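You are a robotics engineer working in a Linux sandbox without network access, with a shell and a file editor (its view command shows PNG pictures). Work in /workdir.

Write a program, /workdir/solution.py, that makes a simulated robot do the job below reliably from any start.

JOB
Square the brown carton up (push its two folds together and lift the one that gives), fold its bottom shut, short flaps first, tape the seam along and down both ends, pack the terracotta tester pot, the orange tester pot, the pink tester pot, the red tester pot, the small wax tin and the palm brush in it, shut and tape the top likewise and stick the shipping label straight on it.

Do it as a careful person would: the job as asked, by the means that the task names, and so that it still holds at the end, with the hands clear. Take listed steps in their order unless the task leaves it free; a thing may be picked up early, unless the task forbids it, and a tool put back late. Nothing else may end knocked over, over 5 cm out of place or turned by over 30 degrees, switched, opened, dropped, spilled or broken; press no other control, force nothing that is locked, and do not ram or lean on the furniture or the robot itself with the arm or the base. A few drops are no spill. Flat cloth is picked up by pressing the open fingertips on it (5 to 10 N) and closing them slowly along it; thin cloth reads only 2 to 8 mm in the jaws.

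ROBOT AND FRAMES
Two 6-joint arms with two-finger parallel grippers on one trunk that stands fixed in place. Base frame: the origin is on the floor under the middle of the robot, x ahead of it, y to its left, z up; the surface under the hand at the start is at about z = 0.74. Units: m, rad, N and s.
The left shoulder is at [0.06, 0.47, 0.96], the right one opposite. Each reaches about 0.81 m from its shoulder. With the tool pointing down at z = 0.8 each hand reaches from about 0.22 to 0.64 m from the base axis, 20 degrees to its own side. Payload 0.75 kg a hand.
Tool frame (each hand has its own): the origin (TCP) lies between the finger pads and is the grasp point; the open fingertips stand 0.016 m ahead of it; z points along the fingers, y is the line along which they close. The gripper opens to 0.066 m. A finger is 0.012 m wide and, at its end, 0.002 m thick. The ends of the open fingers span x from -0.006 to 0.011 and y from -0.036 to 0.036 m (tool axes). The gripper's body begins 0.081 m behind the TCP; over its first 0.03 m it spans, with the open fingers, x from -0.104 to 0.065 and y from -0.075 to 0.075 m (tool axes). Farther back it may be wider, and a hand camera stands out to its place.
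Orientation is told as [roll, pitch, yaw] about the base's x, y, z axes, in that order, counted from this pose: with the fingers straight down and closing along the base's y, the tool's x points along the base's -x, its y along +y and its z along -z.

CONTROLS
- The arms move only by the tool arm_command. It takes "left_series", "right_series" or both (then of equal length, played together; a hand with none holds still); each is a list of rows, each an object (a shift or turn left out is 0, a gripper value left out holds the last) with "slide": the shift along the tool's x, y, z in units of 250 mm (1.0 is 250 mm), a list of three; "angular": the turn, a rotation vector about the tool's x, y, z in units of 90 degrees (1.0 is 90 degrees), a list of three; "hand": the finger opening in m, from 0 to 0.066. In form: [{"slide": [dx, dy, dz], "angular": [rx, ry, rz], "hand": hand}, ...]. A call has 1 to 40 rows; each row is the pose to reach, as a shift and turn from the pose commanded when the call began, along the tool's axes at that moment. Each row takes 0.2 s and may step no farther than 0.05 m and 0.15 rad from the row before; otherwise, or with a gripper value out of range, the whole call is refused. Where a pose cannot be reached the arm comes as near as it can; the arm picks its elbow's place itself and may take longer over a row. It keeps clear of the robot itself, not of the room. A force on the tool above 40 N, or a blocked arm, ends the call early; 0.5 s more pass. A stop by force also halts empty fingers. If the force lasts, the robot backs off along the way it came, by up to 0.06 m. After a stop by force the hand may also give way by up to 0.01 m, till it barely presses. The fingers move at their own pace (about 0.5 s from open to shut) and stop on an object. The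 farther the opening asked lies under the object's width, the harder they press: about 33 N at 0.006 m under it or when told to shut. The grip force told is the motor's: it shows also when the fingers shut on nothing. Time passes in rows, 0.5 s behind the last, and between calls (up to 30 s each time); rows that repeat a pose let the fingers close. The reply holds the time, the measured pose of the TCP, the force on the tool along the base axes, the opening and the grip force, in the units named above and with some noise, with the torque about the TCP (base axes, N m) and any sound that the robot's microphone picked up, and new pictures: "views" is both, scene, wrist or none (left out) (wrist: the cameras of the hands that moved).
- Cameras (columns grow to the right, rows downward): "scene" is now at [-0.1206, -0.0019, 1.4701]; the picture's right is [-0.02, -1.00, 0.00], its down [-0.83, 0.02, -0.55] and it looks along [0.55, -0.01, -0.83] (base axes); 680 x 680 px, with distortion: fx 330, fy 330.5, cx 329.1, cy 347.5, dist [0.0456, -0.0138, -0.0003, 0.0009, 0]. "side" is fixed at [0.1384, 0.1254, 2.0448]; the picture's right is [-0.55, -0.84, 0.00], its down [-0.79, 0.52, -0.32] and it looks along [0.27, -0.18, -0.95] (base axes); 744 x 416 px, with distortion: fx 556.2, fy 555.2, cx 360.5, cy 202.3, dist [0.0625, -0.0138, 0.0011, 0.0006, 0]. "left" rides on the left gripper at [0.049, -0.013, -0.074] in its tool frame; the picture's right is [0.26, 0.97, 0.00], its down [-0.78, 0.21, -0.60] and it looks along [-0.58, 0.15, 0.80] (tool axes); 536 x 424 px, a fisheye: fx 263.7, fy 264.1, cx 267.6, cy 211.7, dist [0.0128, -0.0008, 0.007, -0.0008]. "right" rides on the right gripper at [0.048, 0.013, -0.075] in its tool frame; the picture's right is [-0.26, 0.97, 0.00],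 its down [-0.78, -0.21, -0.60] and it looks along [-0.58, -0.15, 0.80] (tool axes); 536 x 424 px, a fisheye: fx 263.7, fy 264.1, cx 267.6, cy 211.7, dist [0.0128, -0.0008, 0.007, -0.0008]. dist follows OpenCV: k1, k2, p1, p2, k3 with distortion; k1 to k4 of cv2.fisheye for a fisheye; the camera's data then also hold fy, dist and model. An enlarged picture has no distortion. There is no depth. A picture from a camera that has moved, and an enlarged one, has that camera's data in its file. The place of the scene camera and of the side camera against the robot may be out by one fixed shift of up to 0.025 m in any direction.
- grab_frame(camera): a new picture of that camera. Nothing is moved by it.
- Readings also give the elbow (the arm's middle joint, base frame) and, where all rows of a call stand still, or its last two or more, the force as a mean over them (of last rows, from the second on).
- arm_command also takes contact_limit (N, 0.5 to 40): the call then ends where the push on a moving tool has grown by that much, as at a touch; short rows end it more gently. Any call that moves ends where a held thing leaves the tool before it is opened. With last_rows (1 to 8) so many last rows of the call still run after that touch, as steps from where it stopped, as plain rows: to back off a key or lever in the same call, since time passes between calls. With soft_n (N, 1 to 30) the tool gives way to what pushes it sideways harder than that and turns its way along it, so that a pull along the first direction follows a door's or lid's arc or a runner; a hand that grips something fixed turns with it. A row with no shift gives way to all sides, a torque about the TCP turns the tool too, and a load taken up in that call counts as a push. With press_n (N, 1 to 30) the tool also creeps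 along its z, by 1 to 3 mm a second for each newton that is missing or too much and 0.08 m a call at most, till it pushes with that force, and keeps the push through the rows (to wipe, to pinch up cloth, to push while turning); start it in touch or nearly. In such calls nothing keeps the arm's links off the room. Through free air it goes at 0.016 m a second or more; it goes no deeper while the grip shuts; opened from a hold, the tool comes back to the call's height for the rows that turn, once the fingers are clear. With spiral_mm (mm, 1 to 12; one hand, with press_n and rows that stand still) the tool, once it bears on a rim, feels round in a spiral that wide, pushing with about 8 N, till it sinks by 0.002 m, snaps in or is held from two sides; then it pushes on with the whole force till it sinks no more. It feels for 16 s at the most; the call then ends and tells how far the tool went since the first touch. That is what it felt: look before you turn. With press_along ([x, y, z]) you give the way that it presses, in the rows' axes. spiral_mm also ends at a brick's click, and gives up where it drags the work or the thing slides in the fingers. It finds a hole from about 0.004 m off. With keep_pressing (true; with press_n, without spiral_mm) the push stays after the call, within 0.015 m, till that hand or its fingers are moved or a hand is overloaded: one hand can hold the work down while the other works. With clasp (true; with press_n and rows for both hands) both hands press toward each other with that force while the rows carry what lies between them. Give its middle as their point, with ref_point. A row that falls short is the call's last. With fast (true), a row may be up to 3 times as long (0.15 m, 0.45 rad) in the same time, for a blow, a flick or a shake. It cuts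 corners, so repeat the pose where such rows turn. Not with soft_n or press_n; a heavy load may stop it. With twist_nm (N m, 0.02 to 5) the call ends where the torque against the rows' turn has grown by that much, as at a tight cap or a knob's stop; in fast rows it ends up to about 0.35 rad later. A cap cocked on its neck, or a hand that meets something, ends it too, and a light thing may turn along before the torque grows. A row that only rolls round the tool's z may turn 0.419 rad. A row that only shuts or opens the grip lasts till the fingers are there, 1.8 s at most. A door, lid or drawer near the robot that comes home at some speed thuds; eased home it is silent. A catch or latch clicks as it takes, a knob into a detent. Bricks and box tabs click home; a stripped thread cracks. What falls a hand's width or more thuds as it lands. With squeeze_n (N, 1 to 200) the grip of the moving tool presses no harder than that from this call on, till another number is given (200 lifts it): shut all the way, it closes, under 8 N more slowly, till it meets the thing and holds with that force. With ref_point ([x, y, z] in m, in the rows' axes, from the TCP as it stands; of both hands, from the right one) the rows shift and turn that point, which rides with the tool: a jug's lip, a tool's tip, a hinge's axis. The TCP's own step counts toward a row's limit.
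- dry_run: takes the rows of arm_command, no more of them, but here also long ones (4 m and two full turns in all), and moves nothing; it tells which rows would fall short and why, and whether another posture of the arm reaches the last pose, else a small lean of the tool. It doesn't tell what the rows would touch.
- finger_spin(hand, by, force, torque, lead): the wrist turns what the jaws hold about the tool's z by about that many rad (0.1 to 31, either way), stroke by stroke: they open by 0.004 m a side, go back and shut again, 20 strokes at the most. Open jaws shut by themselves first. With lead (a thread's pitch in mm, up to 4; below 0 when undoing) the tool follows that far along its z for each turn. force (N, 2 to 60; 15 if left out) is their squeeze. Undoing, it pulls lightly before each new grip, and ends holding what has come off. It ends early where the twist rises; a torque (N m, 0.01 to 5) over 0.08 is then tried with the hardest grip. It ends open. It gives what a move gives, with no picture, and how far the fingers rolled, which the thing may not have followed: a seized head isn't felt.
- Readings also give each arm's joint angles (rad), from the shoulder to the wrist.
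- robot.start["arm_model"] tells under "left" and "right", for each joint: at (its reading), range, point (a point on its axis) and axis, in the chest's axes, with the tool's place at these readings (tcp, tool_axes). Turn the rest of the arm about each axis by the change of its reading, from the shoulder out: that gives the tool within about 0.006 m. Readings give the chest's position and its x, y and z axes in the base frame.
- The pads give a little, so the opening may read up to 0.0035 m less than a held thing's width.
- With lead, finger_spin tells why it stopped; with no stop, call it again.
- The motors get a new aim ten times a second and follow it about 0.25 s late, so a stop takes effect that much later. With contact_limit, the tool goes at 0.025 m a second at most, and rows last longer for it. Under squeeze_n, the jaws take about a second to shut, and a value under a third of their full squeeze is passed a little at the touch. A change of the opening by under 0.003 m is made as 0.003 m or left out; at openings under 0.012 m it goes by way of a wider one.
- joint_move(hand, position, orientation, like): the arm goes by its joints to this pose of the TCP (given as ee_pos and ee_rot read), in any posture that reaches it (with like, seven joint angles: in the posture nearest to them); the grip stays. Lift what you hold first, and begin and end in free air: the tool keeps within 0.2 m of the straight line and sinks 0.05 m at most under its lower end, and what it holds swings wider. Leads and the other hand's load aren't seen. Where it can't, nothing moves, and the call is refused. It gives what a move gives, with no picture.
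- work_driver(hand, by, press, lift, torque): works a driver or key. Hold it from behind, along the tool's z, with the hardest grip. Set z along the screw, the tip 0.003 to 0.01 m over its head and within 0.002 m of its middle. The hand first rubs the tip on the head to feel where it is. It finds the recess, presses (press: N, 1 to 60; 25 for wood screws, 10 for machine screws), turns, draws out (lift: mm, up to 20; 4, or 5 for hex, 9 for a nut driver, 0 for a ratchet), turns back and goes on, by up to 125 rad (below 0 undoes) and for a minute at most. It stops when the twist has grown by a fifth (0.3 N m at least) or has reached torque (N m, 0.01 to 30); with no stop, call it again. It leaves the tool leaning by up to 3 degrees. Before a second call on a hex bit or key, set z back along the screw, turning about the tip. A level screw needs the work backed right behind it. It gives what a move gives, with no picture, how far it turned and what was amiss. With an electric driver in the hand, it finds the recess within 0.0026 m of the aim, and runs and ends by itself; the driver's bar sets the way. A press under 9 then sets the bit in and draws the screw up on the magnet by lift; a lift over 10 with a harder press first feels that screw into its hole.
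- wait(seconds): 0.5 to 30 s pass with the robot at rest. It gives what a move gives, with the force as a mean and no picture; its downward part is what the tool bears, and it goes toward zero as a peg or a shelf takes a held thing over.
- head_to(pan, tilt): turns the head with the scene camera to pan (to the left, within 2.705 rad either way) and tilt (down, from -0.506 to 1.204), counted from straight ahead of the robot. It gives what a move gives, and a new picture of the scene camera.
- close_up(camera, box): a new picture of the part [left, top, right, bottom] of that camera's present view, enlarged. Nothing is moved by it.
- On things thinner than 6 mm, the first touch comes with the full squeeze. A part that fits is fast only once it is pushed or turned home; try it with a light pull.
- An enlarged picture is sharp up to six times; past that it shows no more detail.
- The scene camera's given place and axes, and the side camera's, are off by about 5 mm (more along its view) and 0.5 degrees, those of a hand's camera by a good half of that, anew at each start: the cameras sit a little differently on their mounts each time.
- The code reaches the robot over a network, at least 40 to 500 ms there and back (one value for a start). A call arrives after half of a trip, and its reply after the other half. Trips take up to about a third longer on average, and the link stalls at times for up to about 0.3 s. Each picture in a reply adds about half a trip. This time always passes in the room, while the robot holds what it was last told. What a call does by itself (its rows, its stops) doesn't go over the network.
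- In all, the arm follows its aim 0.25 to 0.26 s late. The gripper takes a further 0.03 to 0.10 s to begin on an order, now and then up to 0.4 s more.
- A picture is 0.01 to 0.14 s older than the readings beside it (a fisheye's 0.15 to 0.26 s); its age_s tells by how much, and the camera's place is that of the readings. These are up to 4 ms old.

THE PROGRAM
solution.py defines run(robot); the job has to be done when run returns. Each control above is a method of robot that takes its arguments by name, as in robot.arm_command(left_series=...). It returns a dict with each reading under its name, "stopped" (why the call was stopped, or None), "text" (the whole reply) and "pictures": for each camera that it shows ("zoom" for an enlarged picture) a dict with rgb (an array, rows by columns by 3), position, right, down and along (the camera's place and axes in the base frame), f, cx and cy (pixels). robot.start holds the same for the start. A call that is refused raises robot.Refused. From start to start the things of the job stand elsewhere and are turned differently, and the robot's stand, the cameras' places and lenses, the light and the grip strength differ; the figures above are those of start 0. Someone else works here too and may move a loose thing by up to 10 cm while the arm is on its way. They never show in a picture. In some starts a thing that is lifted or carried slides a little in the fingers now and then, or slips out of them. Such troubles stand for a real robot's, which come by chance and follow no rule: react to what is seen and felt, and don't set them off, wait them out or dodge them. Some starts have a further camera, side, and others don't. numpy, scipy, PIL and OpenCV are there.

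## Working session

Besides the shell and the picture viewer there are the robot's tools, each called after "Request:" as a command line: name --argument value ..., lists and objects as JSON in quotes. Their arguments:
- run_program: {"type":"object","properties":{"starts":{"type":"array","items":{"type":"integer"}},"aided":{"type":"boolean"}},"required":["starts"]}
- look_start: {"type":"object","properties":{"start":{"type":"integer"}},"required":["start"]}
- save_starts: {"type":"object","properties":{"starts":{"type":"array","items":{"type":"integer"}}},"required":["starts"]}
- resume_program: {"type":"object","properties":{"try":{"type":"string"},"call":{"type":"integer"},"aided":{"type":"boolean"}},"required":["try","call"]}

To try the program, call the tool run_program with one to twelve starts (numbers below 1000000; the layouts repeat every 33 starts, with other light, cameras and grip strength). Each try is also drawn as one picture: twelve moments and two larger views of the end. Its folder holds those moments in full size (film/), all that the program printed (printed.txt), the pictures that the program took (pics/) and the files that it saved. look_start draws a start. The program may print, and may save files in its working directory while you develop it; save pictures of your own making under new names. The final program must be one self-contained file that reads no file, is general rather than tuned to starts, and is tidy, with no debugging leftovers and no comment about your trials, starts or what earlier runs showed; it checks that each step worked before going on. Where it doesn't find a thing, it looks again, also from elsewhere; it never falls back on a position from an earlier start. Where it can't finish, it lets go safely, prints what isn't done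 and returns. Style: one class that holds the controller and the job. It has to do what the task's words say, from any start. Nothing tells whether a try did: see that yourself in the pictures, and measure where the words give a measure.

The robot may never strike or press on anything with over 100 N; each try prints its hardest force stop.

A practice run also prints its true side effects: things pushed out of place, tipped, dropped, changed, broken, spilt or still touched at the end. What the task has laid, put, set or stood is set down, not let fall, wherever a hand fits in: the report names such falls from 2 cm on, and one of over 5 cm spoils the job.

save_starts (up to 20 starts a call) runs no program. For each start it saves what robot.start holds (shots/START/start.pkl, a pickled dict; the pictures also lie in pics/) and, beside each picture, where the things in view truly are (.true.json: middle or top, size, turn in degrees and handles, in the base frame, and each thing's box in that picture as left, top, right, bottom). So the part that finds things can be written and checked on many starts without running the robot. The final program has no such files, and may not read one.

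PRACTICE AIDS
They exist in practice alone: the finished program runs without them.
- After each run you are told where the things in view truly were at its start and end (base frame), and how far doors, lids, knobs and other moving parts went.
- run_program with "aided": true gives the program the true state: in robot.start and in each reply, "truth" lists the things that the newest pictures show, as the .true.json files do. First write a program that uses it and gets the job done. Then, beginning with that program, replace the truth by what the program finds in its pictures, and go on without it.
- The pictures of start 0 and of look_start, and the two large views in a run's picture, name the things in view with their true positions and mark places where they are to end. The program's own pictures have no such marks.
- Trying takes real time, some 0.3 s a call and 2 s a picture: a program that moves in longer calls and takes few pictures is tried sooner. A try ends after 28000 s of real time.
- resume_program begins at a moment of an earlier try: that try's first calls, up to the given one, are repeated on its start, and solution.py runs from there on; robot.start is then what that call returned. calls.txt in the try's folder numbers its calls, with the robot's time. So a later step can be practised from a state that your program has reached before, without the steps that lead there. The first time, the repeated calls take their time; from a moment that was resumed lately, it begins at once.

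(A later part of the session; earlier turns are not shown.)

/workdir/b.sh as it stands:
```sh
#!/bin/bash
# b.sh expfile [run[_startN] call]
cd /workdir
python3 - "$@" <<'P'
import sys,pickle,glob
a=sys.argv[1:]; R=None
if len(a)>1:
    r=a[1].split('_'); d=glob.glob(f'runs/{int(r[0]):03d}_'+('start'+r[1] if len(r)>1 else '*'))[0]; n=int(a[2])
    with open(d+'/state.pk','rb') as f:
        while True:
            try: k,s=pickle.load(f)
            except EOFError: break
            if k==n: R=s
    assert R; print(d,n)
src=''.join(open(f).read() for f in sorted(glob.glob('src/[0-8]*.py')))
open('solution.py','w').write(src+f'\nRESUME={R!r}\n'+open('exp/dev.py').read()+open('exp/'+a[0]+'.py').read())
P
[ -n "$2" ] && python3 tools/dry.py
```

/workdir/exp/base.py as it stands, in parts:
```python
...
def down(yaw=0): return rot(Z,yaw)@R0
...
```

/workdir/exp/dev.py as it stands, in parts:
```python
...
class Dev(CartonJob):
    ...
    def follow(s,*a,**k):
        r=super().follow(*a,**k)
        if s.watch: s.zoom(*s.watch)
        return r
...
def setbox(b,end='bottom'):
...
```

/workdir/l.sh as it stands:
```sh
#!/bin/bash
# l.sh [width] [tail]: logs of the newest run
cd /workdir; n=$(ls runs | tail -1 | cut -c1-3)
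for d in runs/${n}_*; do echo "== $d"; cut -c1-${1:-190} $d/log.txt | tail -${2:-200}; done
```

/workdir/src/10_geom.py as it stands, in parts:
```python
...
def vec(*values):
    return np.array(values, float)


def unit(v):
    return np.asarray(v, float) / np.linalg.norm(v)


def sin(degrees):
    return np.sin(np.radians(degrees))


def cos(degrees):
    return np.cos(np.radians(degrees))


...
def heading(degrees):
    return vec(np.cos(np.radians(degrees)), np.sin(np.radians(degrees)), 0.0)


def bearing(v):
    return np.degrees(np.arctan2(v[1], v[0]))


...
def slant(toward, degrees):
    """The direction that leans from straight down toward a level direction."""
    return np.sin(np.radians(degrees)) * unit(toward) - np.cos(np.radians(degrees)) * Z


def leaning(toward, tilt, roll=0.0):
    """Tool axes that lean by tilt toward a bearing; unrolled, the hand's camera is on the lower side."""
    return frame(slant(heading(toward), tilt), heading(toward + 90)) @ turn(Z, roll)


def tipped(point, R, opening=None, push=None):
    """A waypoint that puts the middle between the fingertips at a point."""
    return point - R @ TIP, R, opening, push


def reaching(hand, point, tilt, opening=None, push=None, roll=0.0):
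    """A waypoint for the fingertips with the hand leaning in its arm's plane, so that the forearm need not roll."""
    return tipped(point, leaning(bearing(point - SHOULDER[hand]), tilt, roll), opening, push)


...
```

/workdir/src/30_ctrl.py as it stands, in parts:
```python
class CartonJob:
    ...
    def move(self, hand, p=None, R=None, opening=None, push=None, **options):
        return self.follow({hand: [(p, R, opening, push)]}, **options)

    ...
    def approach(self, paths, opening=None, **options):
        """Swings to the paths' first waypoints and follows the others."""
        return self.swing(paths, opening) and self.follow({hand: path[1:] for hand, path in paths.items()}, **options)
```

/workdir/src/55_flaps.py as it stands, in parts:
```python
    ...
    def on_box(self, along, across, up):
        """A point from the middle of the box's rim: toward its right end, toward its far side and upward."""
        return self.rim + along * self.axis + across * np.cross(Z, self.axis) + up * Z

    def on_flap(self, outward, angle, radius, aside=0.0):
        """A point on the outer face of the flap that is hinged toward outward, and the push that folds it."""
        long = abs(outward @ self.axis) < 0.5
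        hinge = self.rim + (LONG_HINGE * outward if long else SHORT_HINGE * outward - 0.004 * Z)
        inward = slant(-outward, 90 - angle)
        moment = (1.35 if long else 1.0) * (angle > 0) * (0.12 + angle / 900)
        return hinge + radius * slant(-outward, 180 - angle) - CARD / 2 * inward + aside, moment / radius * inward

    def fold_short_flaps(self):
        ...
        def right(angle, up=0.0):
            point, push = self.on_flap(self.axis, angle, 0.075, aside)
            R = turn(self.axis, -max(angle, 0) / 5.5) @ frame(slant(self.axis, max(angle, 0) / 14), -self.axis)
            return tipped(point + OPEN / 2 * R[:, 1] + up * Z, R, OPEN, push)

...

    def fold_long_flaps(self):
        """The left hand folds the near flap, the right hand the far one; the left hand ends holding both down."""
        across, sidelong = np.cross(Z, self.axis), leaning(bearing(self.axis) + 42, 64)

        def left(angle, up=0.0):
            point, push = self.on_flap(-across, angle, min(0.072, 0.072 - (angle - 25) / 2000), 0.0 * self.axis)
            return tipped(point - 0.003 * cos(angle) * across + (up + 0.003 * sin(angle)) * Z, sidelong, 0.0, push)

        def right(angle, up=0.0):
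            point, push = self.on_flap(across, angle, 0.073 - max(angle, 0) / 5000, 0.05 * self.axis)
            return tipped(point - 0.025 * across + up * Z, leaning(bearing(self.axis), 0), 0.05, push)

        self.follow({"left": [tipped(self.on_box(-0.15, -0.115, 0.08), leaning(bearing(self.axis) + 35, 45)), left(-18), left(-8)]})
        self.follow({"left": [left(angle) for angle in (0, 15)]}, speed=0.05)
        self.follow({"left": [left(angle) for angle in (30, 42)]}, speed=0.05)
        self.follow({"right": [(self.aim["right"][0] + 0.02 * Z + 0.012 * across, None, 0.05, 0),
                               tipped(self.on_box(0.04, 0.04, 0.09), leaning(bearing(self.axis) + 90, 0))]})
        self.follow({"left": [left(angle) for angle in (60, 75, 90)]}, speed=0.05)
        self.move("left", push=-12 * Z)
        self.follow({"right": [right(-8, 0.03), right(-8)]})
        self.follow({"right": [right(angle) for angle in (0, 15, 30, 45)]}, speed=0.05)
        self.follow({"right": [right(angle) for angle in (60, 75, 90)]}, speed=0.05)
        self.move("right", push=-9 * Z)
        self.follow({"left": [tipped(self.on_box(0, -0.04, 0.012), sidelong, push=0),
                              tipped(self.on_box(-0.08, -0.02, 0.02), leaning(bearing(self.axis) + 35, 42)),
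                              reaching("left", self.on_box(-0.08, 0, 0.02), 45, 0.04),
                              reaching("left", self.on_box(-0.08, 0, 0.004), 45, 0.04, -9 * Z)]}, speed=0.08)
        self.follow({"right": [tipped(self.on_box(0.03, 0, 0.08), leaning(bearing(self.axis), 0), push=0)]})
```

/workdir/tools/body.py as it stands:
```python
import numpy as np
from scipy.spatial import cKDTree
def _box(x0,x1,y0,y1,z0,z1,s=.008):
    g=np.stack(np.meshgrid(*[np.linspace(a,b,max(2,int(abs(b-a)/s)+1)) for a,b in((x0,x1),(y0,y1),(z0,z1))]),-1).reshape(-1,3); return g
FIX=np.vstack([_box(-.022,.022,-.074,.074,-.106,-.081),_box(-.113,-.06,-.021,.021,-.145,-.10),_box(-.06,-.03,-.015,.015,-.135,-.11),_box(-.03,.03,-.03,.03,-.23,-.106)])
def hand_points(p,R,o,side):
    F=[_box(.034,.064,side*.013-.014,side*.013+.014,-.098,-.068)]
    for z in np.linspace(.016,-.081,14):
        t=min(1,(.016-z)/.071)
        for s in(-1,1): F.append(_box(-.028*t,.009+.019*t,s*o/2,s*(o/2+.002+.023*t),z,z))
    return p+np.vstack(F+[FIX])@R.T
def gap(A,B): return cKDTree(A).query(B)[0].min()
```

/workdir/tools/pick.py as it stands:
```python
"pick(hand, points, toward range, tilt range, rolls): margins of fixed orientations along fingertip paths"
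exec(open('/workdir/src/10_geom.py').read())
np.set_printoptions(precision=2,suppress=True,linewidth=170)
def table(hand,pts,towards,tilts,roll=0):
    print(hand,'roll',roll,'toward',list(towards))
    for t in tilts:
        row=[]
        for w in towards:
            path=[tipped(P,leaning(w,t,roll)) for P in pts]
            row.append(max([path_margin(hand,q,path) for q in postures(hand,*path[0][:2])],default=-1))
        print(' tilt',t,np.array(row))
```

```bash
cd /workdir && ./l.sh 150 35; python3 tools/m.py last -k zoom -c 6 -s 280
```

```text
== runs/047_start22
#77 t=225 l tip=[ 0.354 -0.037  0.987] d=[1 0 2] dR=[0 0 0] F=[2 1 3] o=40.0 g=0
#77 t=225 r tip=[ 0.425 -0.237  0.993] d=[0 0 1] dR=[1 0 0] F=[3 2 3] o=65.8 g=0
  @78 brown carton [0.306, -0.184, 0.871] y-70.0 t90 | Bb=0 Bw=91 Fb=0 Lb=-0 Lw=89 Rb=0 Rw=89
#79 t=230 l tip=[ 0.372 -0.095  0.914] d=[-2  1 -3] dR=[1 0 0] F=[ 2 -2  6] o=40.0 g=0
#79 t=230 r tip=[ 0.398 -0.154  0.916] d=[3 2 8] dR=[ 2 -1 -1] F=[ -9 -10   6] o=65.5 g=0
  @80 brown carton [0.308, -0.186, 0.871] y-69.0 t90 | Bb=-0 Bw=91 Fb=0 Lb=100 Lw=89 Rb=92 Rw=89
#81 t=232 l tip=[0.301 0.013 0.983] d=[ 1 -2  1] dR=[-1  0  0] F=[ 1  0 -5] o=0.0 g=25
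#81 t=232 r tip=[ 0.4   -0.154  0.917] d=[5 3 8] dR=[ 2 -1 -1] F=[-5 -8 10] o=65.7 g=0
  @82 brown carton [0.31, -0.186, 0.871] y-69.0 t90 | Bb=-0 Bw=91 Fb=0 Lb=96 Lw=89 Rb=92 Rw=89
  box [ 0.386 -0.157  0.922] -68.8 moved [1. 3. 0.] n 4
#83 t=236 l tip=[ 0.299 -0.189  1.004] d=[ 3  3 11] dR=[0 0 0] F=[ 0 -6  1] o=0.0 g=26
  @84 brown carton [0.31, -0.186, 0.871] y-69.0 t90 | Bb=-0 Bw=91 Fb=0 Lb=96 Lw=89 Rb=92 Rw=89
#85 t=238 l tip=[ 0.322 -0.181  0.995] d=[-1  1  3] dR=[ 0 -1  0] F=[-4  0 -1] o=0.0 g=25
  @86 brown carton [0.311, -0.185, 0.871] y-69.0 t90 | Bb=0 Bw=91 Fb=12 Lb=96 Lw=89 Rb=92 Rw=89
#87 t=239 l tip=[ 0.331 -0.177  0.977] d=[-15  -5   5] dR=[ 0  0 -1] F=[ -4 -15   2] o=0.0 g=26
  @88 brown carton [0.318, -0.182, 0.871] y-69.0 t90 | Bb=6 Bw=91 Fb=17 Lb=97 Lw=89 Rb=92 Rw=89
#89 t=242 r tip=[ 0.441 -0.182  1.015] d=[ 3 -2  3] dR=[1 0 0] F=[11  9  4] o=49.8 g=0
  @90 brown carton [0.37, -0.154, 0.871] y-81.0 t90 | Bb=0 Bw=90 Fb=4 Lb=54 Lw=90 Rb=54 Rw=90
#91 t=244 l tip=[ 0.338 -0.167  0.893] d=[ -9   5 -34] dR=[1 5 1] F=[ 0 -1  3] o=0.0 g=26
  @92 brown carton [0.37, -0.154, 0.871] y-81.0 t90 | Bb=0 Fb=4 Ft=-0 Lb=54 Lw=90 Rb=54 Rw=90
#93 t=245 l tip=[ 0.332 -0.163  0.874] d=[-15   9 -52] dR=[1 9 2] F=[ 0 -3  3] o=0.0 g=26
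  @94 brown carton [0.37, -0.154, 0.871] y-81.0 t90 | Bb=0 Fb=4 Ft=-0 Lb=54 Lw=90 Rb=54 Rw=90
#95 t=249 r tip=[ 0.47  -0.179  0.996] d=[ 2 -1  2] dR=[1 0 0] F=[12 10  4] o=49.8 g=0
  @96 brown carton [0.37, -0.154, 0.871] y-81.0 t90 | Bb=0 Bw=90 Fb=4 Ft=-0 Lb=54 Rb=54 Rw=90
#97 t=252 r tip=[ 0.412 -0.196  0.968] d=[-5  3  0] dR=[2 1 0] F=[10  6  3] o=49.6 g=0
  @98 brown carton [0.364, -0.155, 0.871] y-81.0 t88 | Bb=0 Fb=3 Ft=1 Lb=53 Lw=89 Rb=55 Rw=89
#99 t=254 r tip=[ 0.406 -0.198  0.925] d=[0 5 2] dR=[2 0 0] F=[2 2 7] o=49.3 g=0
  @100 brown carton [0.353, -0.162, 0.871] y-85.0 t88 | Bb=-1 Bw=92 Fb=-2 Ft=2 Lb=53 Rb=87 Rw=88
#101 t=255 r tip=[ 0.405 -0.199  0.921] d=[-1  4 -3] dR=[1 0 0] F=[2 2 8] o=49.3 g=0
  @102 brown carton [0.352, -0.162, 0.871] y-85.0 t89 | Bb=-1 Bw=92 Fb=-2 Ft=3 Lb=53 Rb=90 Rw=88
#103 t=261 l tip=[ 0.352 -0.072  0.9  ] d=[ -6  10 -26] dR=[4 2 0] F=[0 0 2] o=40.0 g=0
  @104 brown carton [0.36, -0.159, 0.871] y-102.0 t90 | Bb=-1 Bw=92 Fb=-1 Lb=53 Lw=88 Rb=91 Rw=88
#105 t=262 r tip=[ 0.397 -0.183  1.003] d=[0 2 1] dR=[1 0 0] F=[ 0 -2 -4] o=49.8 g=0
  @106 brown carton [0.36, -0.145, 0.871] y-105.0 t90 | Bb=-1 Fb=1 Ft=1 Lb=53 Lw=88 Rb=54 Rw=88
  box [ 0.438 -0.169  0.922] -105.0 moved [-2. 53.  0.] n 4
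runs/047_start22 18
```

View /workdir/tmp/m.png

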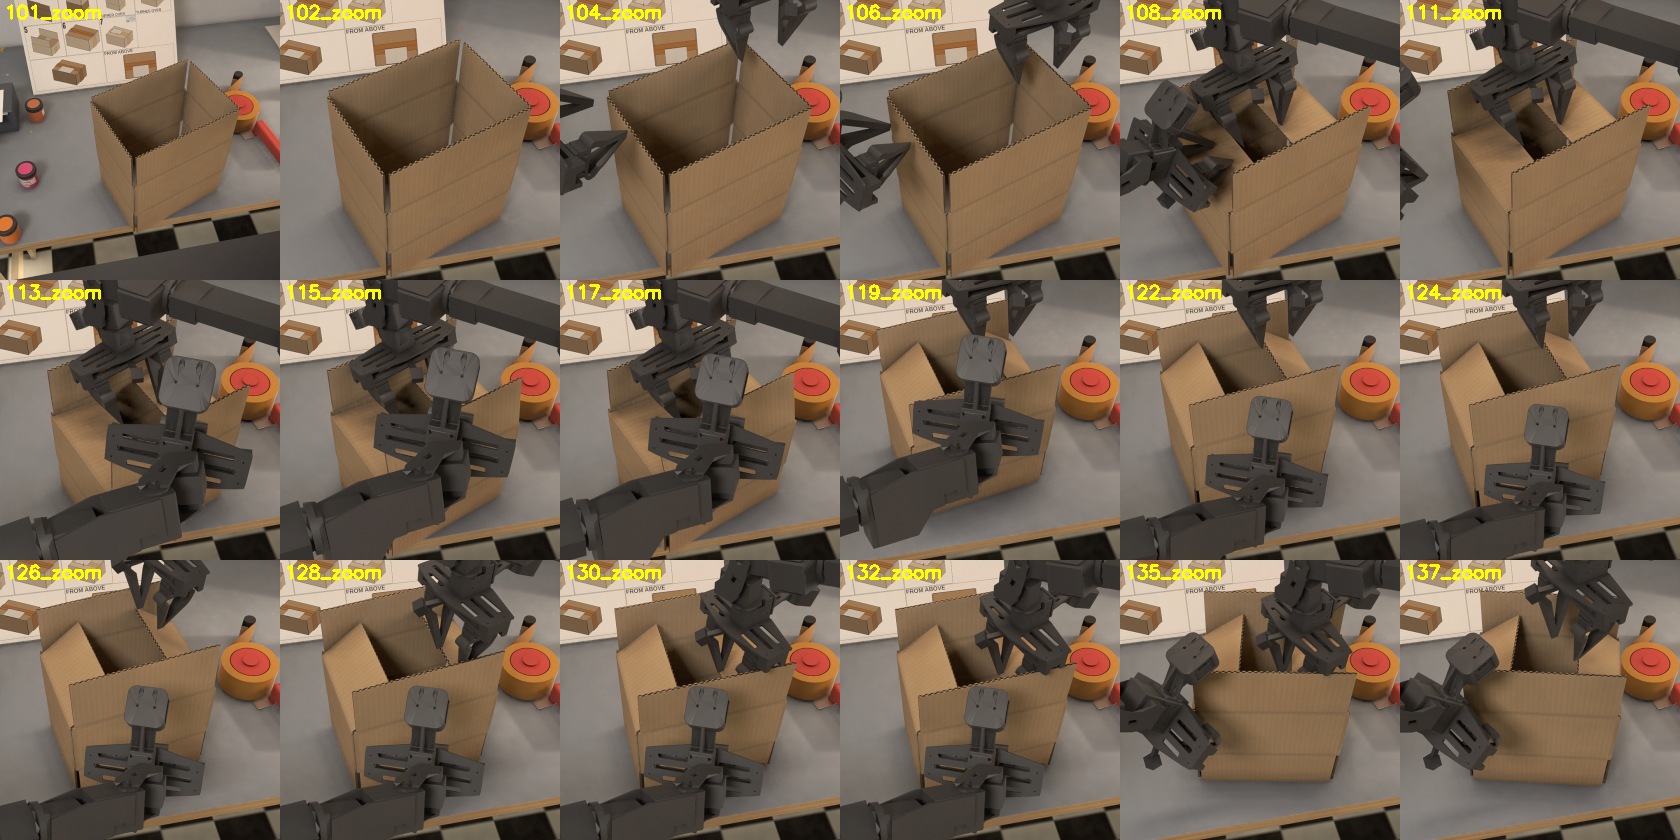

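```bash
cd /workdir
cat > exp/e35.py <<'E'
def script(b):
    b.watch=(vec(.38,-.15,.92),.4); self=b
    b.follow({'right':[(b.aim['right'][0]+.03*Z,None,None,0),(b.aim['right'][0]+.1*Z,None,0.0)]}); setbox(b)
    across=np.cross(Z,b.axis); yaw=bearing(b.axis)
    def spot(side,angle,at,up):
        r=0.071-max(angle-30,0)/2500
        point,push=b.on_flap(side*across,angle,r,at*b.axis)
        return point+side*.003*cos(angle)*across+(up+.003*sin(angle))*Z, unit(push+1e-9)*np.clip(angle/18,0,1)*.33/r
    def left(angle,up=0):
        P,F=spot(1,angle,-0.005,up); return tipped(P,leaning(yaw-22,58),0.0,F)
    def right(angle,up=0):
        P,F=spot(-1,angle,0.005,up); return reaching('right',P,28,0.0,F)
    b.approach({'left':[left(-20,.04),left(-10)],'right':[right(-20,.04),right(-10)]})
    for A in ((0,10),(20,),(32,),(45,60),(75,90)):
        b.follow({'left':[left(a) for a in A],'right':[right(a) for a in A]},speed=.05)
    setbox(b)
E
./b.sh e35 46 82
```

```text
runs/046_start22 82
DRY t=2 Traceback (most recent call last):
  File "solution.py", line 836, in run
  File "solution.py", line 893, in script
  File "solution.py", line 560, in approach
  File "solution.py", line 534, in swing
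RuntimeError: a pose is out of reach
```

```bash
cd /workdir && cat > tmp/t.py <<'E'
exec(open('/workdir/tools/pick.py').read())
ax=heading(-69); m=np.cross(Z,ax); rim=vec(.385,-.159,.922)
P=lambda s,a,up=0:rim+s*m*(.0817-.07*sin(a)+.005*cos(a))+(.07*cos(a)+up)*Z
table('left',[P(1,-20,.03),P(1,0),P(1,45),P(1,90)],range(-120,-50,10),(45,55,65,75))
table('right',[P(-1,-20,.03),P(-1,0),P(-1,45),P(-1,90)],range(20,130,20),(10,25,40,55))
E
python3 tmp/t.py
```

```text
left roll 0 toward [-120, -110, -100, -90, -80, -70, -60]
 tilt 45 [-1 -1 -1 -1 -1 -1 -1]
 tilt 55 [-1.   -1.   -1.   -1.   -1.    0.16  0.21]
 tilt 65 [-1.   -1.   -1.   -0.05  0.25  0.14  0.07]
 tilt 75 [-1.   -1.   -1.    0.26  0.29  0.19  0.12]
right roll 0 toward [20, 40, 60, 80, 100, 120]
 tilt 10 [0.58 0.57 0.58 0.6  0.63 0.67]
 tilt 25 [0.43 0.39 0.4  0.47 0.56 0.66]
 tilt 40 [0.31 0.19 0.25 0.4  0.54 0.68]
 tilt 55 [0.32 0.12 0.22 0.42 0.58 0.73]
```

```bash
cd /workdir && sed -i 's/leaning(yaw-22,58)/leaning(yaw-18,68)/; s/angle,-0.005,up/angle,-0.03,up/; s/angle,0.005,up/angle,-0.02,up/' exp/e35.py && ./b.sh e35 46 82
```

```text
runs/046_start22 82
DRY #95: hands 24 mm apart [('left', [0, -2, 16]), ('right', [0, -2, 16])]
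DRY #97: hands 27 mm apart [('left', [-113, -21, -100]), ('right', [-113, 21, -100])]
DRY t=14 ok
```

Request:
resume_program --try "046_start22" --call 82 --aided true

```text
start 22: the program ran to its end; ended at 249 s after 16 calls; force stops 0; side effects: kit carton back bottom is still touched; kit carton front bottom is still touched; picture: runs/048_start22/film.png
truly, at the start (base frame, m): brown carton middle [0.48, -0.005, 0.742], turned -90.0 degrees; terracotta tester pot middle [0.656, 0.117, 0.766], turned 44.0 degrees; brown carton inside top [0.435, -0.005, 0.823], turned -90.0 degrees; orange tester pot middle [0.316, 0.181, 0.766], turned 121.0 degrees; pink tester pot middle [0.449, 0.139, 0.766], turned -119.0 degrees; red tester pot middle [0.467, 0.268, 0.766], turned -69.0 degrees; small wax tin middle [0.548, 0.328, 0.754], turned -126.0 degrees; palm brush middle [0.35, 0.31, 0.771], turned 65.0 degrees; shipping label middle [0.64, 0.225, 0.815], turned -90.0 degrees; brown carton left bottom flap middle [0.393, 0.025, 0.748], turned to 0.0 degrees (shut 90.0, open 0.0); brown carton front bottom flap middle [0.389, -0.005, 0.742], turned to 0.0 degrees (shut 90.0, open 0.0); brown carton left wall middle [0.48, 0.025, 0.748], turned to 2.0 degrees (shut 90.0, open 0.0); brown carton back bottom flap middle [0.389, -0.165, 0.751], turned to 0.0 degrees (shut 90.0, open 0.0); brown carton back wall middle [0.48, -0.165, 0.751], turned to 178.0 degrees (shut 90.0, open 0.0); brown carton left top flap middle [0.567, 0.025, 0.748], turned to 0.0 degrees (shut 90.0, open 0.0); brown carton front top flap middle [0.571, -0.005, 0.742], turned to 0.0 degrees (shut 90.0, open 0.0)
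truly, at the end (base frame, m): brown carton middle [0.358, -0.19, 0.871], turned -58.0 degrees; terracotta tester pot middle [0.656, 0.117, 0.766], turned 44.0 degrees; brown carton inside top [0.427, -0.146, 0.916], turned -58.0 degrees; orange tester pot middle [0.316, 0.181, 0.766], turned 121.0 degrees; pink tester pot middle [0.449, 0.139, 0.766], turned -119.0 degrees; red tester pot middle [0.467, 0.268, 0.766], turned -69.0 degrees; small wax tin middle [0.548, 0.328, 0.754], turned -126.0 degrees; palm brush middle [0.35, 0.31, 0.771], turned 65.0 degrees; shipping label middle [0.64, 0.225, 0.815], turned -90.0 degrees; brown carton front bottom flap middle [0.359, -0.189, 0.963], turned to 1.8 degrees (shut 90.0, open 0.0); brown carton back bottom flap middle [0.494, -0.103, 0.963], turned to 3.3 degrees (shut 90.0, open 0.0); brown carton left bottom flap middle [0.385, -0.079, 0.941], turned to 55.4 degrees (shut 90.0, open 0.0); brown carton back wall middle [0.496, -0.102, 0.871], turned to 90.0 degrees (shut 90.0, open 0.0); brown carton left wall middle [0.367, -0.051, 0.871], turned to 90.0 degrees (shut 90.0, open 0.0); brown carton right bottom flap middle [0.469, -0.213, 0.943], turned to 53.0 degrees (shut 90.0, open 0.0); brown carton front top flap middle [0.358, -0.19, 0.78], turned to -0.4 degrees (shut 90.0, open 0.0)
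truly, parts that move: brown carton left bottom flap turns from 90 (shut) to 0 (open) degrees: 0 at the start, 0 to 100.9 on the way, 55.4 at the end; brown carton front bottom flap turns from 90 (shut) to 0 (open) degrees: 0 at the start, 0 to 4.2 on the way, 1.8 at the end; brown carton left wall turns from 90 (shut) to 0 (open) degrees: 2 at the start, 2 to 90 on the way, 90 at the end; brown carton back bottom flap turns from 90 (shut) to 0 (open) degrees: 0 at the start, 0 to 4.1 on the way, 3.3 at the end; brown carton back wall turns from 90 (shut) to 0 (open) degrees: 178 at the start, 90 to 178 on the way, 90 at the end; brown carton left top flap turns from 90 (shut) to 0 (open) degrees: 0 at the start, 0 to 0 on the way, 0 at the end; brown carton front top flap turns from 90 (shut) to 0 (open) degrees: 0 at the start, -0.5 to 0 on the way, -0.4 at the end; brown carton right bottom flap turns from 90 (shut) to 0 (open) degrees: 0 at the start, 0 to 96.1 on the way, 53 at the end
```

```bash
cd /workdir && ./l.sh 150 35; python3 tools/m.py last -k zoom -c 5 -s 320
```

```text
== runs/048_start22
#83 t=235 r tip=[ 0.394 -0.156  1.01 ] d=[-2  1  2] dR=[1 0 0] F=[-1  0 -4] o=0.0 g=26
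  @84 brown carton [0.306, -0.188, 0.871] y-69.0 t90 | Bb=0 Bw=91 Fb=0 Lb=55 Lw=89 Rb=53 Rw=89
  box [ 0.383 -0.16   0.922] -68.8 moved [ 0. -2.  0.] n 4
#85 t=239 l tip=[ 0.476 -0.092  1.03 ] d=[1 0 3] dR=[0 0 0] F=[-9  8 -1] o=0.0 g=26
#85 t=239 r tip=[ 0.273 -0.181  1.031] d=[1 0 4] dR=[ 2 -1  0] F=[4 6 3] o=0.0 g=26
  @86 brown carton [0.306, -0.188, 0.871] y-69.0 t90 | Bb=0 Bw=91 Fb=0 Lb=55 Lw=89 Rb=53 Rw=89
#87 t=241 l tip=[ 0.464 -0.097  0.99 ] d=[-1 -1 -1] dR=[0 0 0] F=[ 2 -1  1] o=0.0 g=26
#87 t=241 r tip=[ 0.285 -0.175  0.996] d=[1 1 5] dR=[1 0 0] F=[0 1 5] o=0.0 g=26
  @88 brown carton [0.306, -0.188, 0.871] y-69.0 t90 | Bb=0 Bw=91 Fb=0 Lb=55 Lw=89 Rb=53 Rw=89
#89 t=242 l tip=[ 0.454 -0.097  0.993] d=[13  8  0] dR=[0 0 1] F=[15 -6  0] o=0.0 g=25
#89 t=242 r tip=[ 0.307 -0.169  0.995] d=[ 0 -1  2] dR=[1 0 1] F=[-12  -9  -2] o=0.0 g=26
  @90 brown carton [0.325, -0.197, 0.871] y-63.0 t90 | Bb=4 Bw=90 Fb=4 Lb=55 Lw=90 Rb=53 Rw=90
#91 t=244 l tip=[ 0.46  -0.091  0.993] d=[30 19  2] dR=[0 0 3] F=[21 -1  0] o=0.0 g=26
#91 t=244 r tip=[ 0.314 -0.165  0.99 ] d=[-4 -2 -1] dR=[0 0 1] F=[-18 -14   2] o=0.0 g=25
  @92 brown carton [0.334, -0.195, 0.871] y-61.0 t90 | Bb=4 Bw=90 Fb=4 Lb=55 Lw=90 Rb=53 Rw=90
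#93 t=245 l tip=[ 0.466 -0.083  0.993] d=[48 31  9] dR=[ 0 -1  5] F=[22  1  3] o=0.0 g=26
#93 t=245 r tip=[ 0.32  -0.161  0.98 ] d=[-10  -2  -4] dR=[-1  0  1] F=[-22 -16   2] o=0.0 g=26
  @94 brown carton [0.343, -0.192, 0.871] y-59.0 t90 | Bb=4 Bw=90 Fb=4 Lb=55 Lw=90 Rb=53 Rw=90
#95 t=246 l tip=[ 0.467 -0.083  0.992] d=[0 0 0] dR=[0 0 0] F=[-2  2 -1] o=0.0 g=26
#95 t=246 r tip=[ 0.32  -0.161  0.978] d=[0 0 0] dR=[0 0 0] F=[ 0  0 -1] o=0.0 g=26
    ['stopped in row 1 (left hand): the arm was blocked; the commanded pose is now the measured one']
  @96 brown carton [0.344, -0.191, 0.872] y-59.0 t90 | Bb=4 Bw=90 Fb=4 Lb=55 Lw=90 Rb=53 Rw=90
#97 t=249 l tip=[ 0.479 -0.076  0.985] d=[0 0 0] dR=[0 0 0] F=[ 1 -1 -2] o=0.0 g=25
#97 t=249 r tip=[ 0.326 -0.156  0.93 ] d=[0 0 0] dR=[0 0 0] F=[ 0 -1 -5] o=0.0 g=26
    ['stopped in row 12 (left hand): the arm was blocked (hand on something outside); the commanded pose is now the ']
  @98 brown carton [0.358, -0.189, 0.871] y-58.0 t90 | Bb=3 Bw=90 Fb=2 Ft=-0 Lb=55 Lw=90 Rb=53
  box [ 0.427 -0.146  0.922] -58.1 moved [11. 45.  0.] n 4
runs/048_start22 9
```

View /workdir/tmp/m.png

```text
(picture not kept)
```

```bash
cd /workdir
python3 - <<'E'
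p='/workdir/src/55_flaps.py'; s=open(p).read()
s=s.replace("-max(angle, 0) / 5.5)","-max(angle, 0) / 11)")
s=s.replace('''        moment = (1.35 if long else 1.0) * (angle > 0) * (0.12 + angle / 900)
''','''        moment = (1.4 if long else 1.0) * np.interp(angle, (0, 15, 90), (0, 0.17, 0.23))
''')
s=s[:s.index("    def fold_long_flaps")]+'''    def fold_long_flaps(self):
        """The left hand folds the near flap, the right hand the far one; the left hand ends holding both down."""
        across = np.cross(Z, self.axis)

        def strut(side, angle, at, gap):
            """The place between straddling fingertips; the outer pad slides down the flap and so presses the box down."""
            radius = np.interp(angle, (0, 45, 90), (0.074, 0.06, 0.05))
            point, push = self.on_flap(side * across, angle, radius, at * self.axis)
            return point - side * gap / 2 * across, np.linalg.norm(push) * np.interp(angle, (20, 90), (1.4, 1)) * slant(-side * across, min(45, 90 - angle))

        def left(angle, up=0.0):
            point, push = strut(-1, angle, -0.07, 0.04)
            return tipped(point + (up + 0.003) * Z, leaning(bearing(self.axis) + 5, 50), 0.04, push)

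        def right(angle, up=0.0):
            point, push = strut(1, angle, 0.02, 0.04)
            return tipped(point + up * Z, leaning(bearing(self.axis), 0), 0.04, push)

        self.follow({"left": [(left(-8)[0] - 0.09 * self.axis, left(-8)[1], 0.04), left(-8)]})
        self.follow({"left": [left(angle) for angle in (0, 15)]}, speed=0.05)
        self.follow({"left": [left(angle) for angle in (30,)]}, speed=0.05)
        self.follow({"left": [left(angle) for angle in (48,)]}, speed=0.05)
        self.follow({"right": [(self.aim["right"][0] + 0.02 * Z + 0.005 * across, None, 0.04, 0),
                               tipped(self.on_box(0.04, 0.04, 0.09), leaning(bearing(self.axis) + 90, 0))]})
        self.follow({"left": [left(angle) for angle in (60, 75, 90)]}, speed=0.05)
        self.move("left", push=-10 * Z)
'''
open(p,'w').write(s)
E
./b.sh e34 38 73
```

```text
runs/038_start22 73
DRY #79: hands 21 mm apart [('left', [0, 20, 16]), ('right', [-3, 37, 9])]
DRY #81: hands 17 mm apart [('left', [0, -20, 16]), ('right', [25, 54, -44])]
DRY #83: hands 26 mm apart [('left', [0, 22, 16]), ('right', [64, 27, -98])]
DRY #85: hands 1 mm apart [('left', [9, 20, 16]), ('right', [22, 66, -81])]
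DRY #87: hands 2 mm apart [('left', [11, 20, 9]), ('right', [13, 74, -81])]
DRY #89: hands 1 mm apart [('left', [-15, 20, -21]), ('right', [4, 74, -106])]
DRY #91: hands 5 mm apart [('left', [-12, 32, -14]), ('right', [-13, 74, -81])]
DRY t=24 ok
```

```bash
cd /workdir && python3 - <<'E'
p='/workdir/src/55_flaps.py'; s=open(p).read()
s=s.replace("(0.074, 0.06, 0.05)","(0.075, 0.064, 0.062)").replace("strut(-1, angle, -0.07, 0.04)","strut(-1, angle, -0.086, 0.026)").replace("+ 5, 50), 0.04, push)","+ 5, 58), 0.026, push)").replace("left(-8)[1], 0.04)","left(-8)[1], 0.026)")
s=s.replace("max(angle, 0) / 14)","max(angle, 0) / 24)").replace("(self.aim[\"right\"][0] + 0.02 * Z + 0.005 * across, None, 0.04, 0)","(self.aim[\"right\"][0] + 0.02 * Z + 0.005 * across, None, 0.05, 0)")
open(p,'w').write(s)
E
./b.sh e34 38 73
```

```text
runs/038_start22 73
DRY #79: hands 22 mm apart [('left', [0, 20, 16]), ('right', [-3, 37, 9])]
DRY #81: hands 21 mm apart [('left', [0, -20, 16]), ('right', [23, 52, -36])]
DRY #83: joint step 0.55
DRY #85: hands 17 mm apart [('left', [0, 15, 16]), ('right', [22, 74, -81])]
DRY #87: hands 9 mm apart [('left', [0, 13, 16]), ('right', [22, 74, -81])]
DRY #89: hands 12 mm apart [('left', [-3, 13, 9]), ('right', [22, 74, -81])]
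DRY #91: hands 25 mm apart [('left', [-9, 13, -6]), ('right', [13, 74, -81])]
DRY #93: joint step 0.38
DRY t=24 ok
```

Request:
resume_program --try "038_start22" --call 73 --aided true

```text
start 22: the program ran to its end; ended at 246 s after 23 calls; force stops 0; side effects: kit carton left bottom is still touched; picture: runs/049_start22/film.png
truly, at the start (base frame, m): brown carton middle [0.48, -0.005, 0.742], turned -90.0 degrees; terracotta tester pot middle [0.656, 0.117, 0.766], turned 44.0 degrees; brown carton inside top [0.435, -0.005, 0.823], turned -90.0 degrees; orange tester pot middle [0.316, 0.181, 0.766], turned 121.0 degrees; pink tester pot middle [0.449, 0.139, 0.766], turned -119.0 degrees; red tester pot middle [0.467, 0.268, 0.766], turned -69.0 degrees; small wax tin middle [0.548, 0.328, 0.754], turned -126.0 degrees; palm brush middle [0.35, 0.31, 0.771], turned 65.0 degrees; shipping label middle [0.64, 0.225, 0.815], turned -90.0 degrees; brown carton left bottom flap middle [0.393, 0.025, 0.748], turned to 0.0 degrees (shut 90.0, open 0.0); brown carton front bottom flap middle [0.389, -0.005, 0.742], turned to 0.0 degrees (shut 90.0, open 0.0); brown carton left wall middle [0.48, 0.025, 0.748], turned to 2.0 degrees (shut 90.0, open 0.0); brown carton back bottom flap middle [0.389, -0.165, 0.751], turned to 0.0 degrees (shut 90.0, open 0.0); brown carton back wall middle [0.48, -0.165, 0.751], turned to 178.0 degrees (shut 90.0, open 0.0); brown carton left top flap middle [0.567, 0.025, 0.748], turned to 0.0 degrees (shut 90.0, open 0.0); brown carton front top flap middle [0.571, -0.005, 0.742], turned to 0.0 degrees (shut 90.0, open 0.0)
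truly, at the end (base frame, m): brown carton middle [0.341, -0.151, 0.871], turned -90.0 degrees; terracotta tester pot middle [0.656, 0.117, 0.766], turned 44.0 degrees; brown carton inside top [0.423, -0.151, 0.916], turned -90.0 degrees; orange tester pot middle [0.316, 0.181, 0.766], turned 121.0 degrees; pink tester pot middle [0.449, 0.139, 0.766], turned -119.0 degrees; red tester pot middle [0.467, 0.268, 0.766], turned -69.0 degrees; small wax tin middle [0.548, 0.328, 0.754], turned -126.0 degrees; palm brush middle [0.35, 0.31, 0.771], turned 65.0 degrees; shipping label middle [0.64, 0.225, 0.815], turned -90.0 degrees; brown carton left bottom flap middle [0.424, -0.078, 0.918], turned to 89.8 degrees (shut 90.0, open 0.0); brown carton front bottom flap middle [0.342, -0.151, 0.963], turned to 1.5 degrees (shut 90.0, open 0.0); brown carton back bottom flap middle [0.505, -0.147, 0.963], turned to 0.3 degrees (shut 90.0, open 0.0); brown carton right bottom flap middle [0.423, -0.227, 0.94], turned to 57.6 degrees (shut 90.0, open 0.0); brown carton left wall middle [0.423, -0.037, 0.871], turned to 91.0 degrees (shut 90.0, open 0.0); brown carton left top flap middle [0.423, -0.037, 0.784], turned to -0.0 degrees (shut 90.0, open 0.0); brown carton back wall middle [0.505, -0.147, 0.871], turned to 89.0 degrees (shut 90.0, open 0.0)
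truly, parts that move: brown carton left bottom flap turns from 90 (shut) to 0 (open) degrees: 0 at the start, 0 to 101.1 on the way, 89.8 at the end; brown carton front bottom flap turns from 90 (shut) to 0 (open) degrees: 0 at the start, 0 to 9.2 on the way, 1.5 at the end; brown carton left wall turns from 90 (shut) to 0 (open) degrees: 2 at the start, 2 to 92.3 on the way, 91 at the end; brown carton back bottom flap turns from 90 (shut) to 0 (open) degrees: 0 at the start, 0 to 0.3 on the way, 0.3 at the end; brown carton back wall turns from 90 (shut) to 0 (open) degrees: 178 at the start, 87.7 to 178 on the way, 89 at the end; brown carton left top flap turns from 90 (shut) to 0 (open) degrees: 0 at the start, 0 to 0 on the way, -0 at the end; brown carton front top flap turns from 90 (shut) to 0 (open) degrees: 0 at the start, 0 to 0 on the way, 0 at the end; brown carton right bottom flap turns from 90 (shut) to 0 (open) degrees: 0 at the start, 0 to 97.8 on the way, 57.6 at the end
```

```bash
cd /workdir && ./l.sh 150 25; python3 tools/m.py last -k zoom -c 6 -s 280
```

```text
== runs/049_start22
#77 t=225 r tip=[ 0.426 -0.239  0.993] d=[ 1 -1  1] dR=[ 1  0 -1] F=[3 1 3] o=65.8 g=0
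  @78 brown carton [0.306, -0.184, 0.871] y-70.0 t90 | Bb=0 Bw=91 Fb=0 Lb=-0 Lw=89 Rb=0 Rw=89
#79 t=230 l tip=[ 0.372 -0.096  0.913] d=[-3  1 -4] dR=[1 0 0] F=[ 1 -2  7] o=40.0 g=0
#79 t=230 r tip=[ 0.397 -0.154  0.91 ] d=[1 2 1] dR=[1 0 0] F=[-3 -4  2] o=65.7 g=0
  @80 brown carton [0.308, -0.186, 0.871] y-69.0 t90 | Bb=0 Bw=90 Fb=0 Lb=101 Lw=90 Rb=97 Rw=90
#81 t=232 l tip=[0.301 0.014 0.984] d=[ 1 -2  2] dR=[0 0 0] F=[ 1  0 -5] o=0.0 g=25
#81 t=232 r tip=[ 0.397 -0.154  0.91 ] d=[1 2 0] dR=[1 0 0] F=[ 1 -1  6] o=65.8 g=0
  @82 brown carton [0.308, -0.186, 0.871] y-69.0 t90 | Bb=0 Bw=90 Fb=0 Lb=99 Lw=90 Rb=97 Rw=90
  box [ 0.384 -0.157  0.922] -68.8 moved [1. 1. 0.] n 4
#83 t=234 l tip=[ 0.276 -0.104  1.   ] d=[-2  2  1] dR=[0 0 0] F=[-3  8 -2] o=26.0 g=0
  @84 brown carton [0.308, -0.186, 0.871] y-69.0 t90 | Bb=0 Bw=90 Fb=0 Lb=99 Lw=90 Rb=97 Rw=90
#85 t=236 l tip=[ 0.311 -0.09   0.988] d=[ 6  6 -6] dR=[1 0 1] F=[-4 -2  4] o=26.4 g=1
  @86 brown carton [0.315, -0.18, 0.871] y-74.0 t90 | Bb=0 Bw=88 Fb=9 Lb=100 Lw=92 Rb=98 Rw=92
#87 t=238 l tip=[ 0.326 -0.083  0.977] d=[ 7  7 -7] dR=[1 0 1] F=[-4 -1  5] o=26.4 g=2
  @88 brown carton [0.322, -0.171, 0.871] y-80.0 t90 | Bb=0 Bw=88 Fb=9 Lb=100 Lw=92 Rb=98 Rw=92
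#89 t=239 l tip=[ 0.34  -0.078  0.962] d=[ 7  7 -7] dR=[1 0 0] F=[-4 -1  5] o=26.4 g=1
  @90 brown carton [0.33, -0.162, 0.871] y-85.0 t90 | Bb=0 Bw=88 Fb=7 Lb=100 Lw=92 Rb=98 Rw=92
#91 t=242 r tip=[ 0.438 -0.18   1.016] d=[ 1 -1  4] dR=[2 0 0] F=[5 5 0] o=49.6 g=0
  @92 brown carton [0.341, -0.151, 0.871] y-89.0 t90 | Bb=0 Bw=89 Fb=2 Lb=57 Lw=91 Rb=58 Rw=91
#93 t=244 l tip=[ 0.35  -0.076  0.927] d=[0 0 0] dR=[0 0 0] F=[0 0 6] o=26.2 g=0
    ["left hand out of reach, approached as far as the arm can: row 6 (row 6: the arm can't take that pose from this"]
  @94 brown carton [0.341, -0.151, 0.871] y-90.0 t90 | Bb=0 Bw=89 Fb=2 Lb=79 Lt=-0 Lw=91 Rb=58
#95 t=246 l tip=[ 0.346 -0.075  0.922] d=[-4  0 -5] dR=[ 0  0 -1] F=[0 1 4] o=26.0 g=0
  @96 brown carton [0.341, -0.151, 0.871] y-90.0 t90 | Bb=0 Bw=89 Fb=2 Lb=90 Lt=-0 Lw=91 Rb=58
  box [ 0.423 -0.149  0.922] -89.4 moved [-7. 39.  0.] n 4
runs/049_start22 13
```

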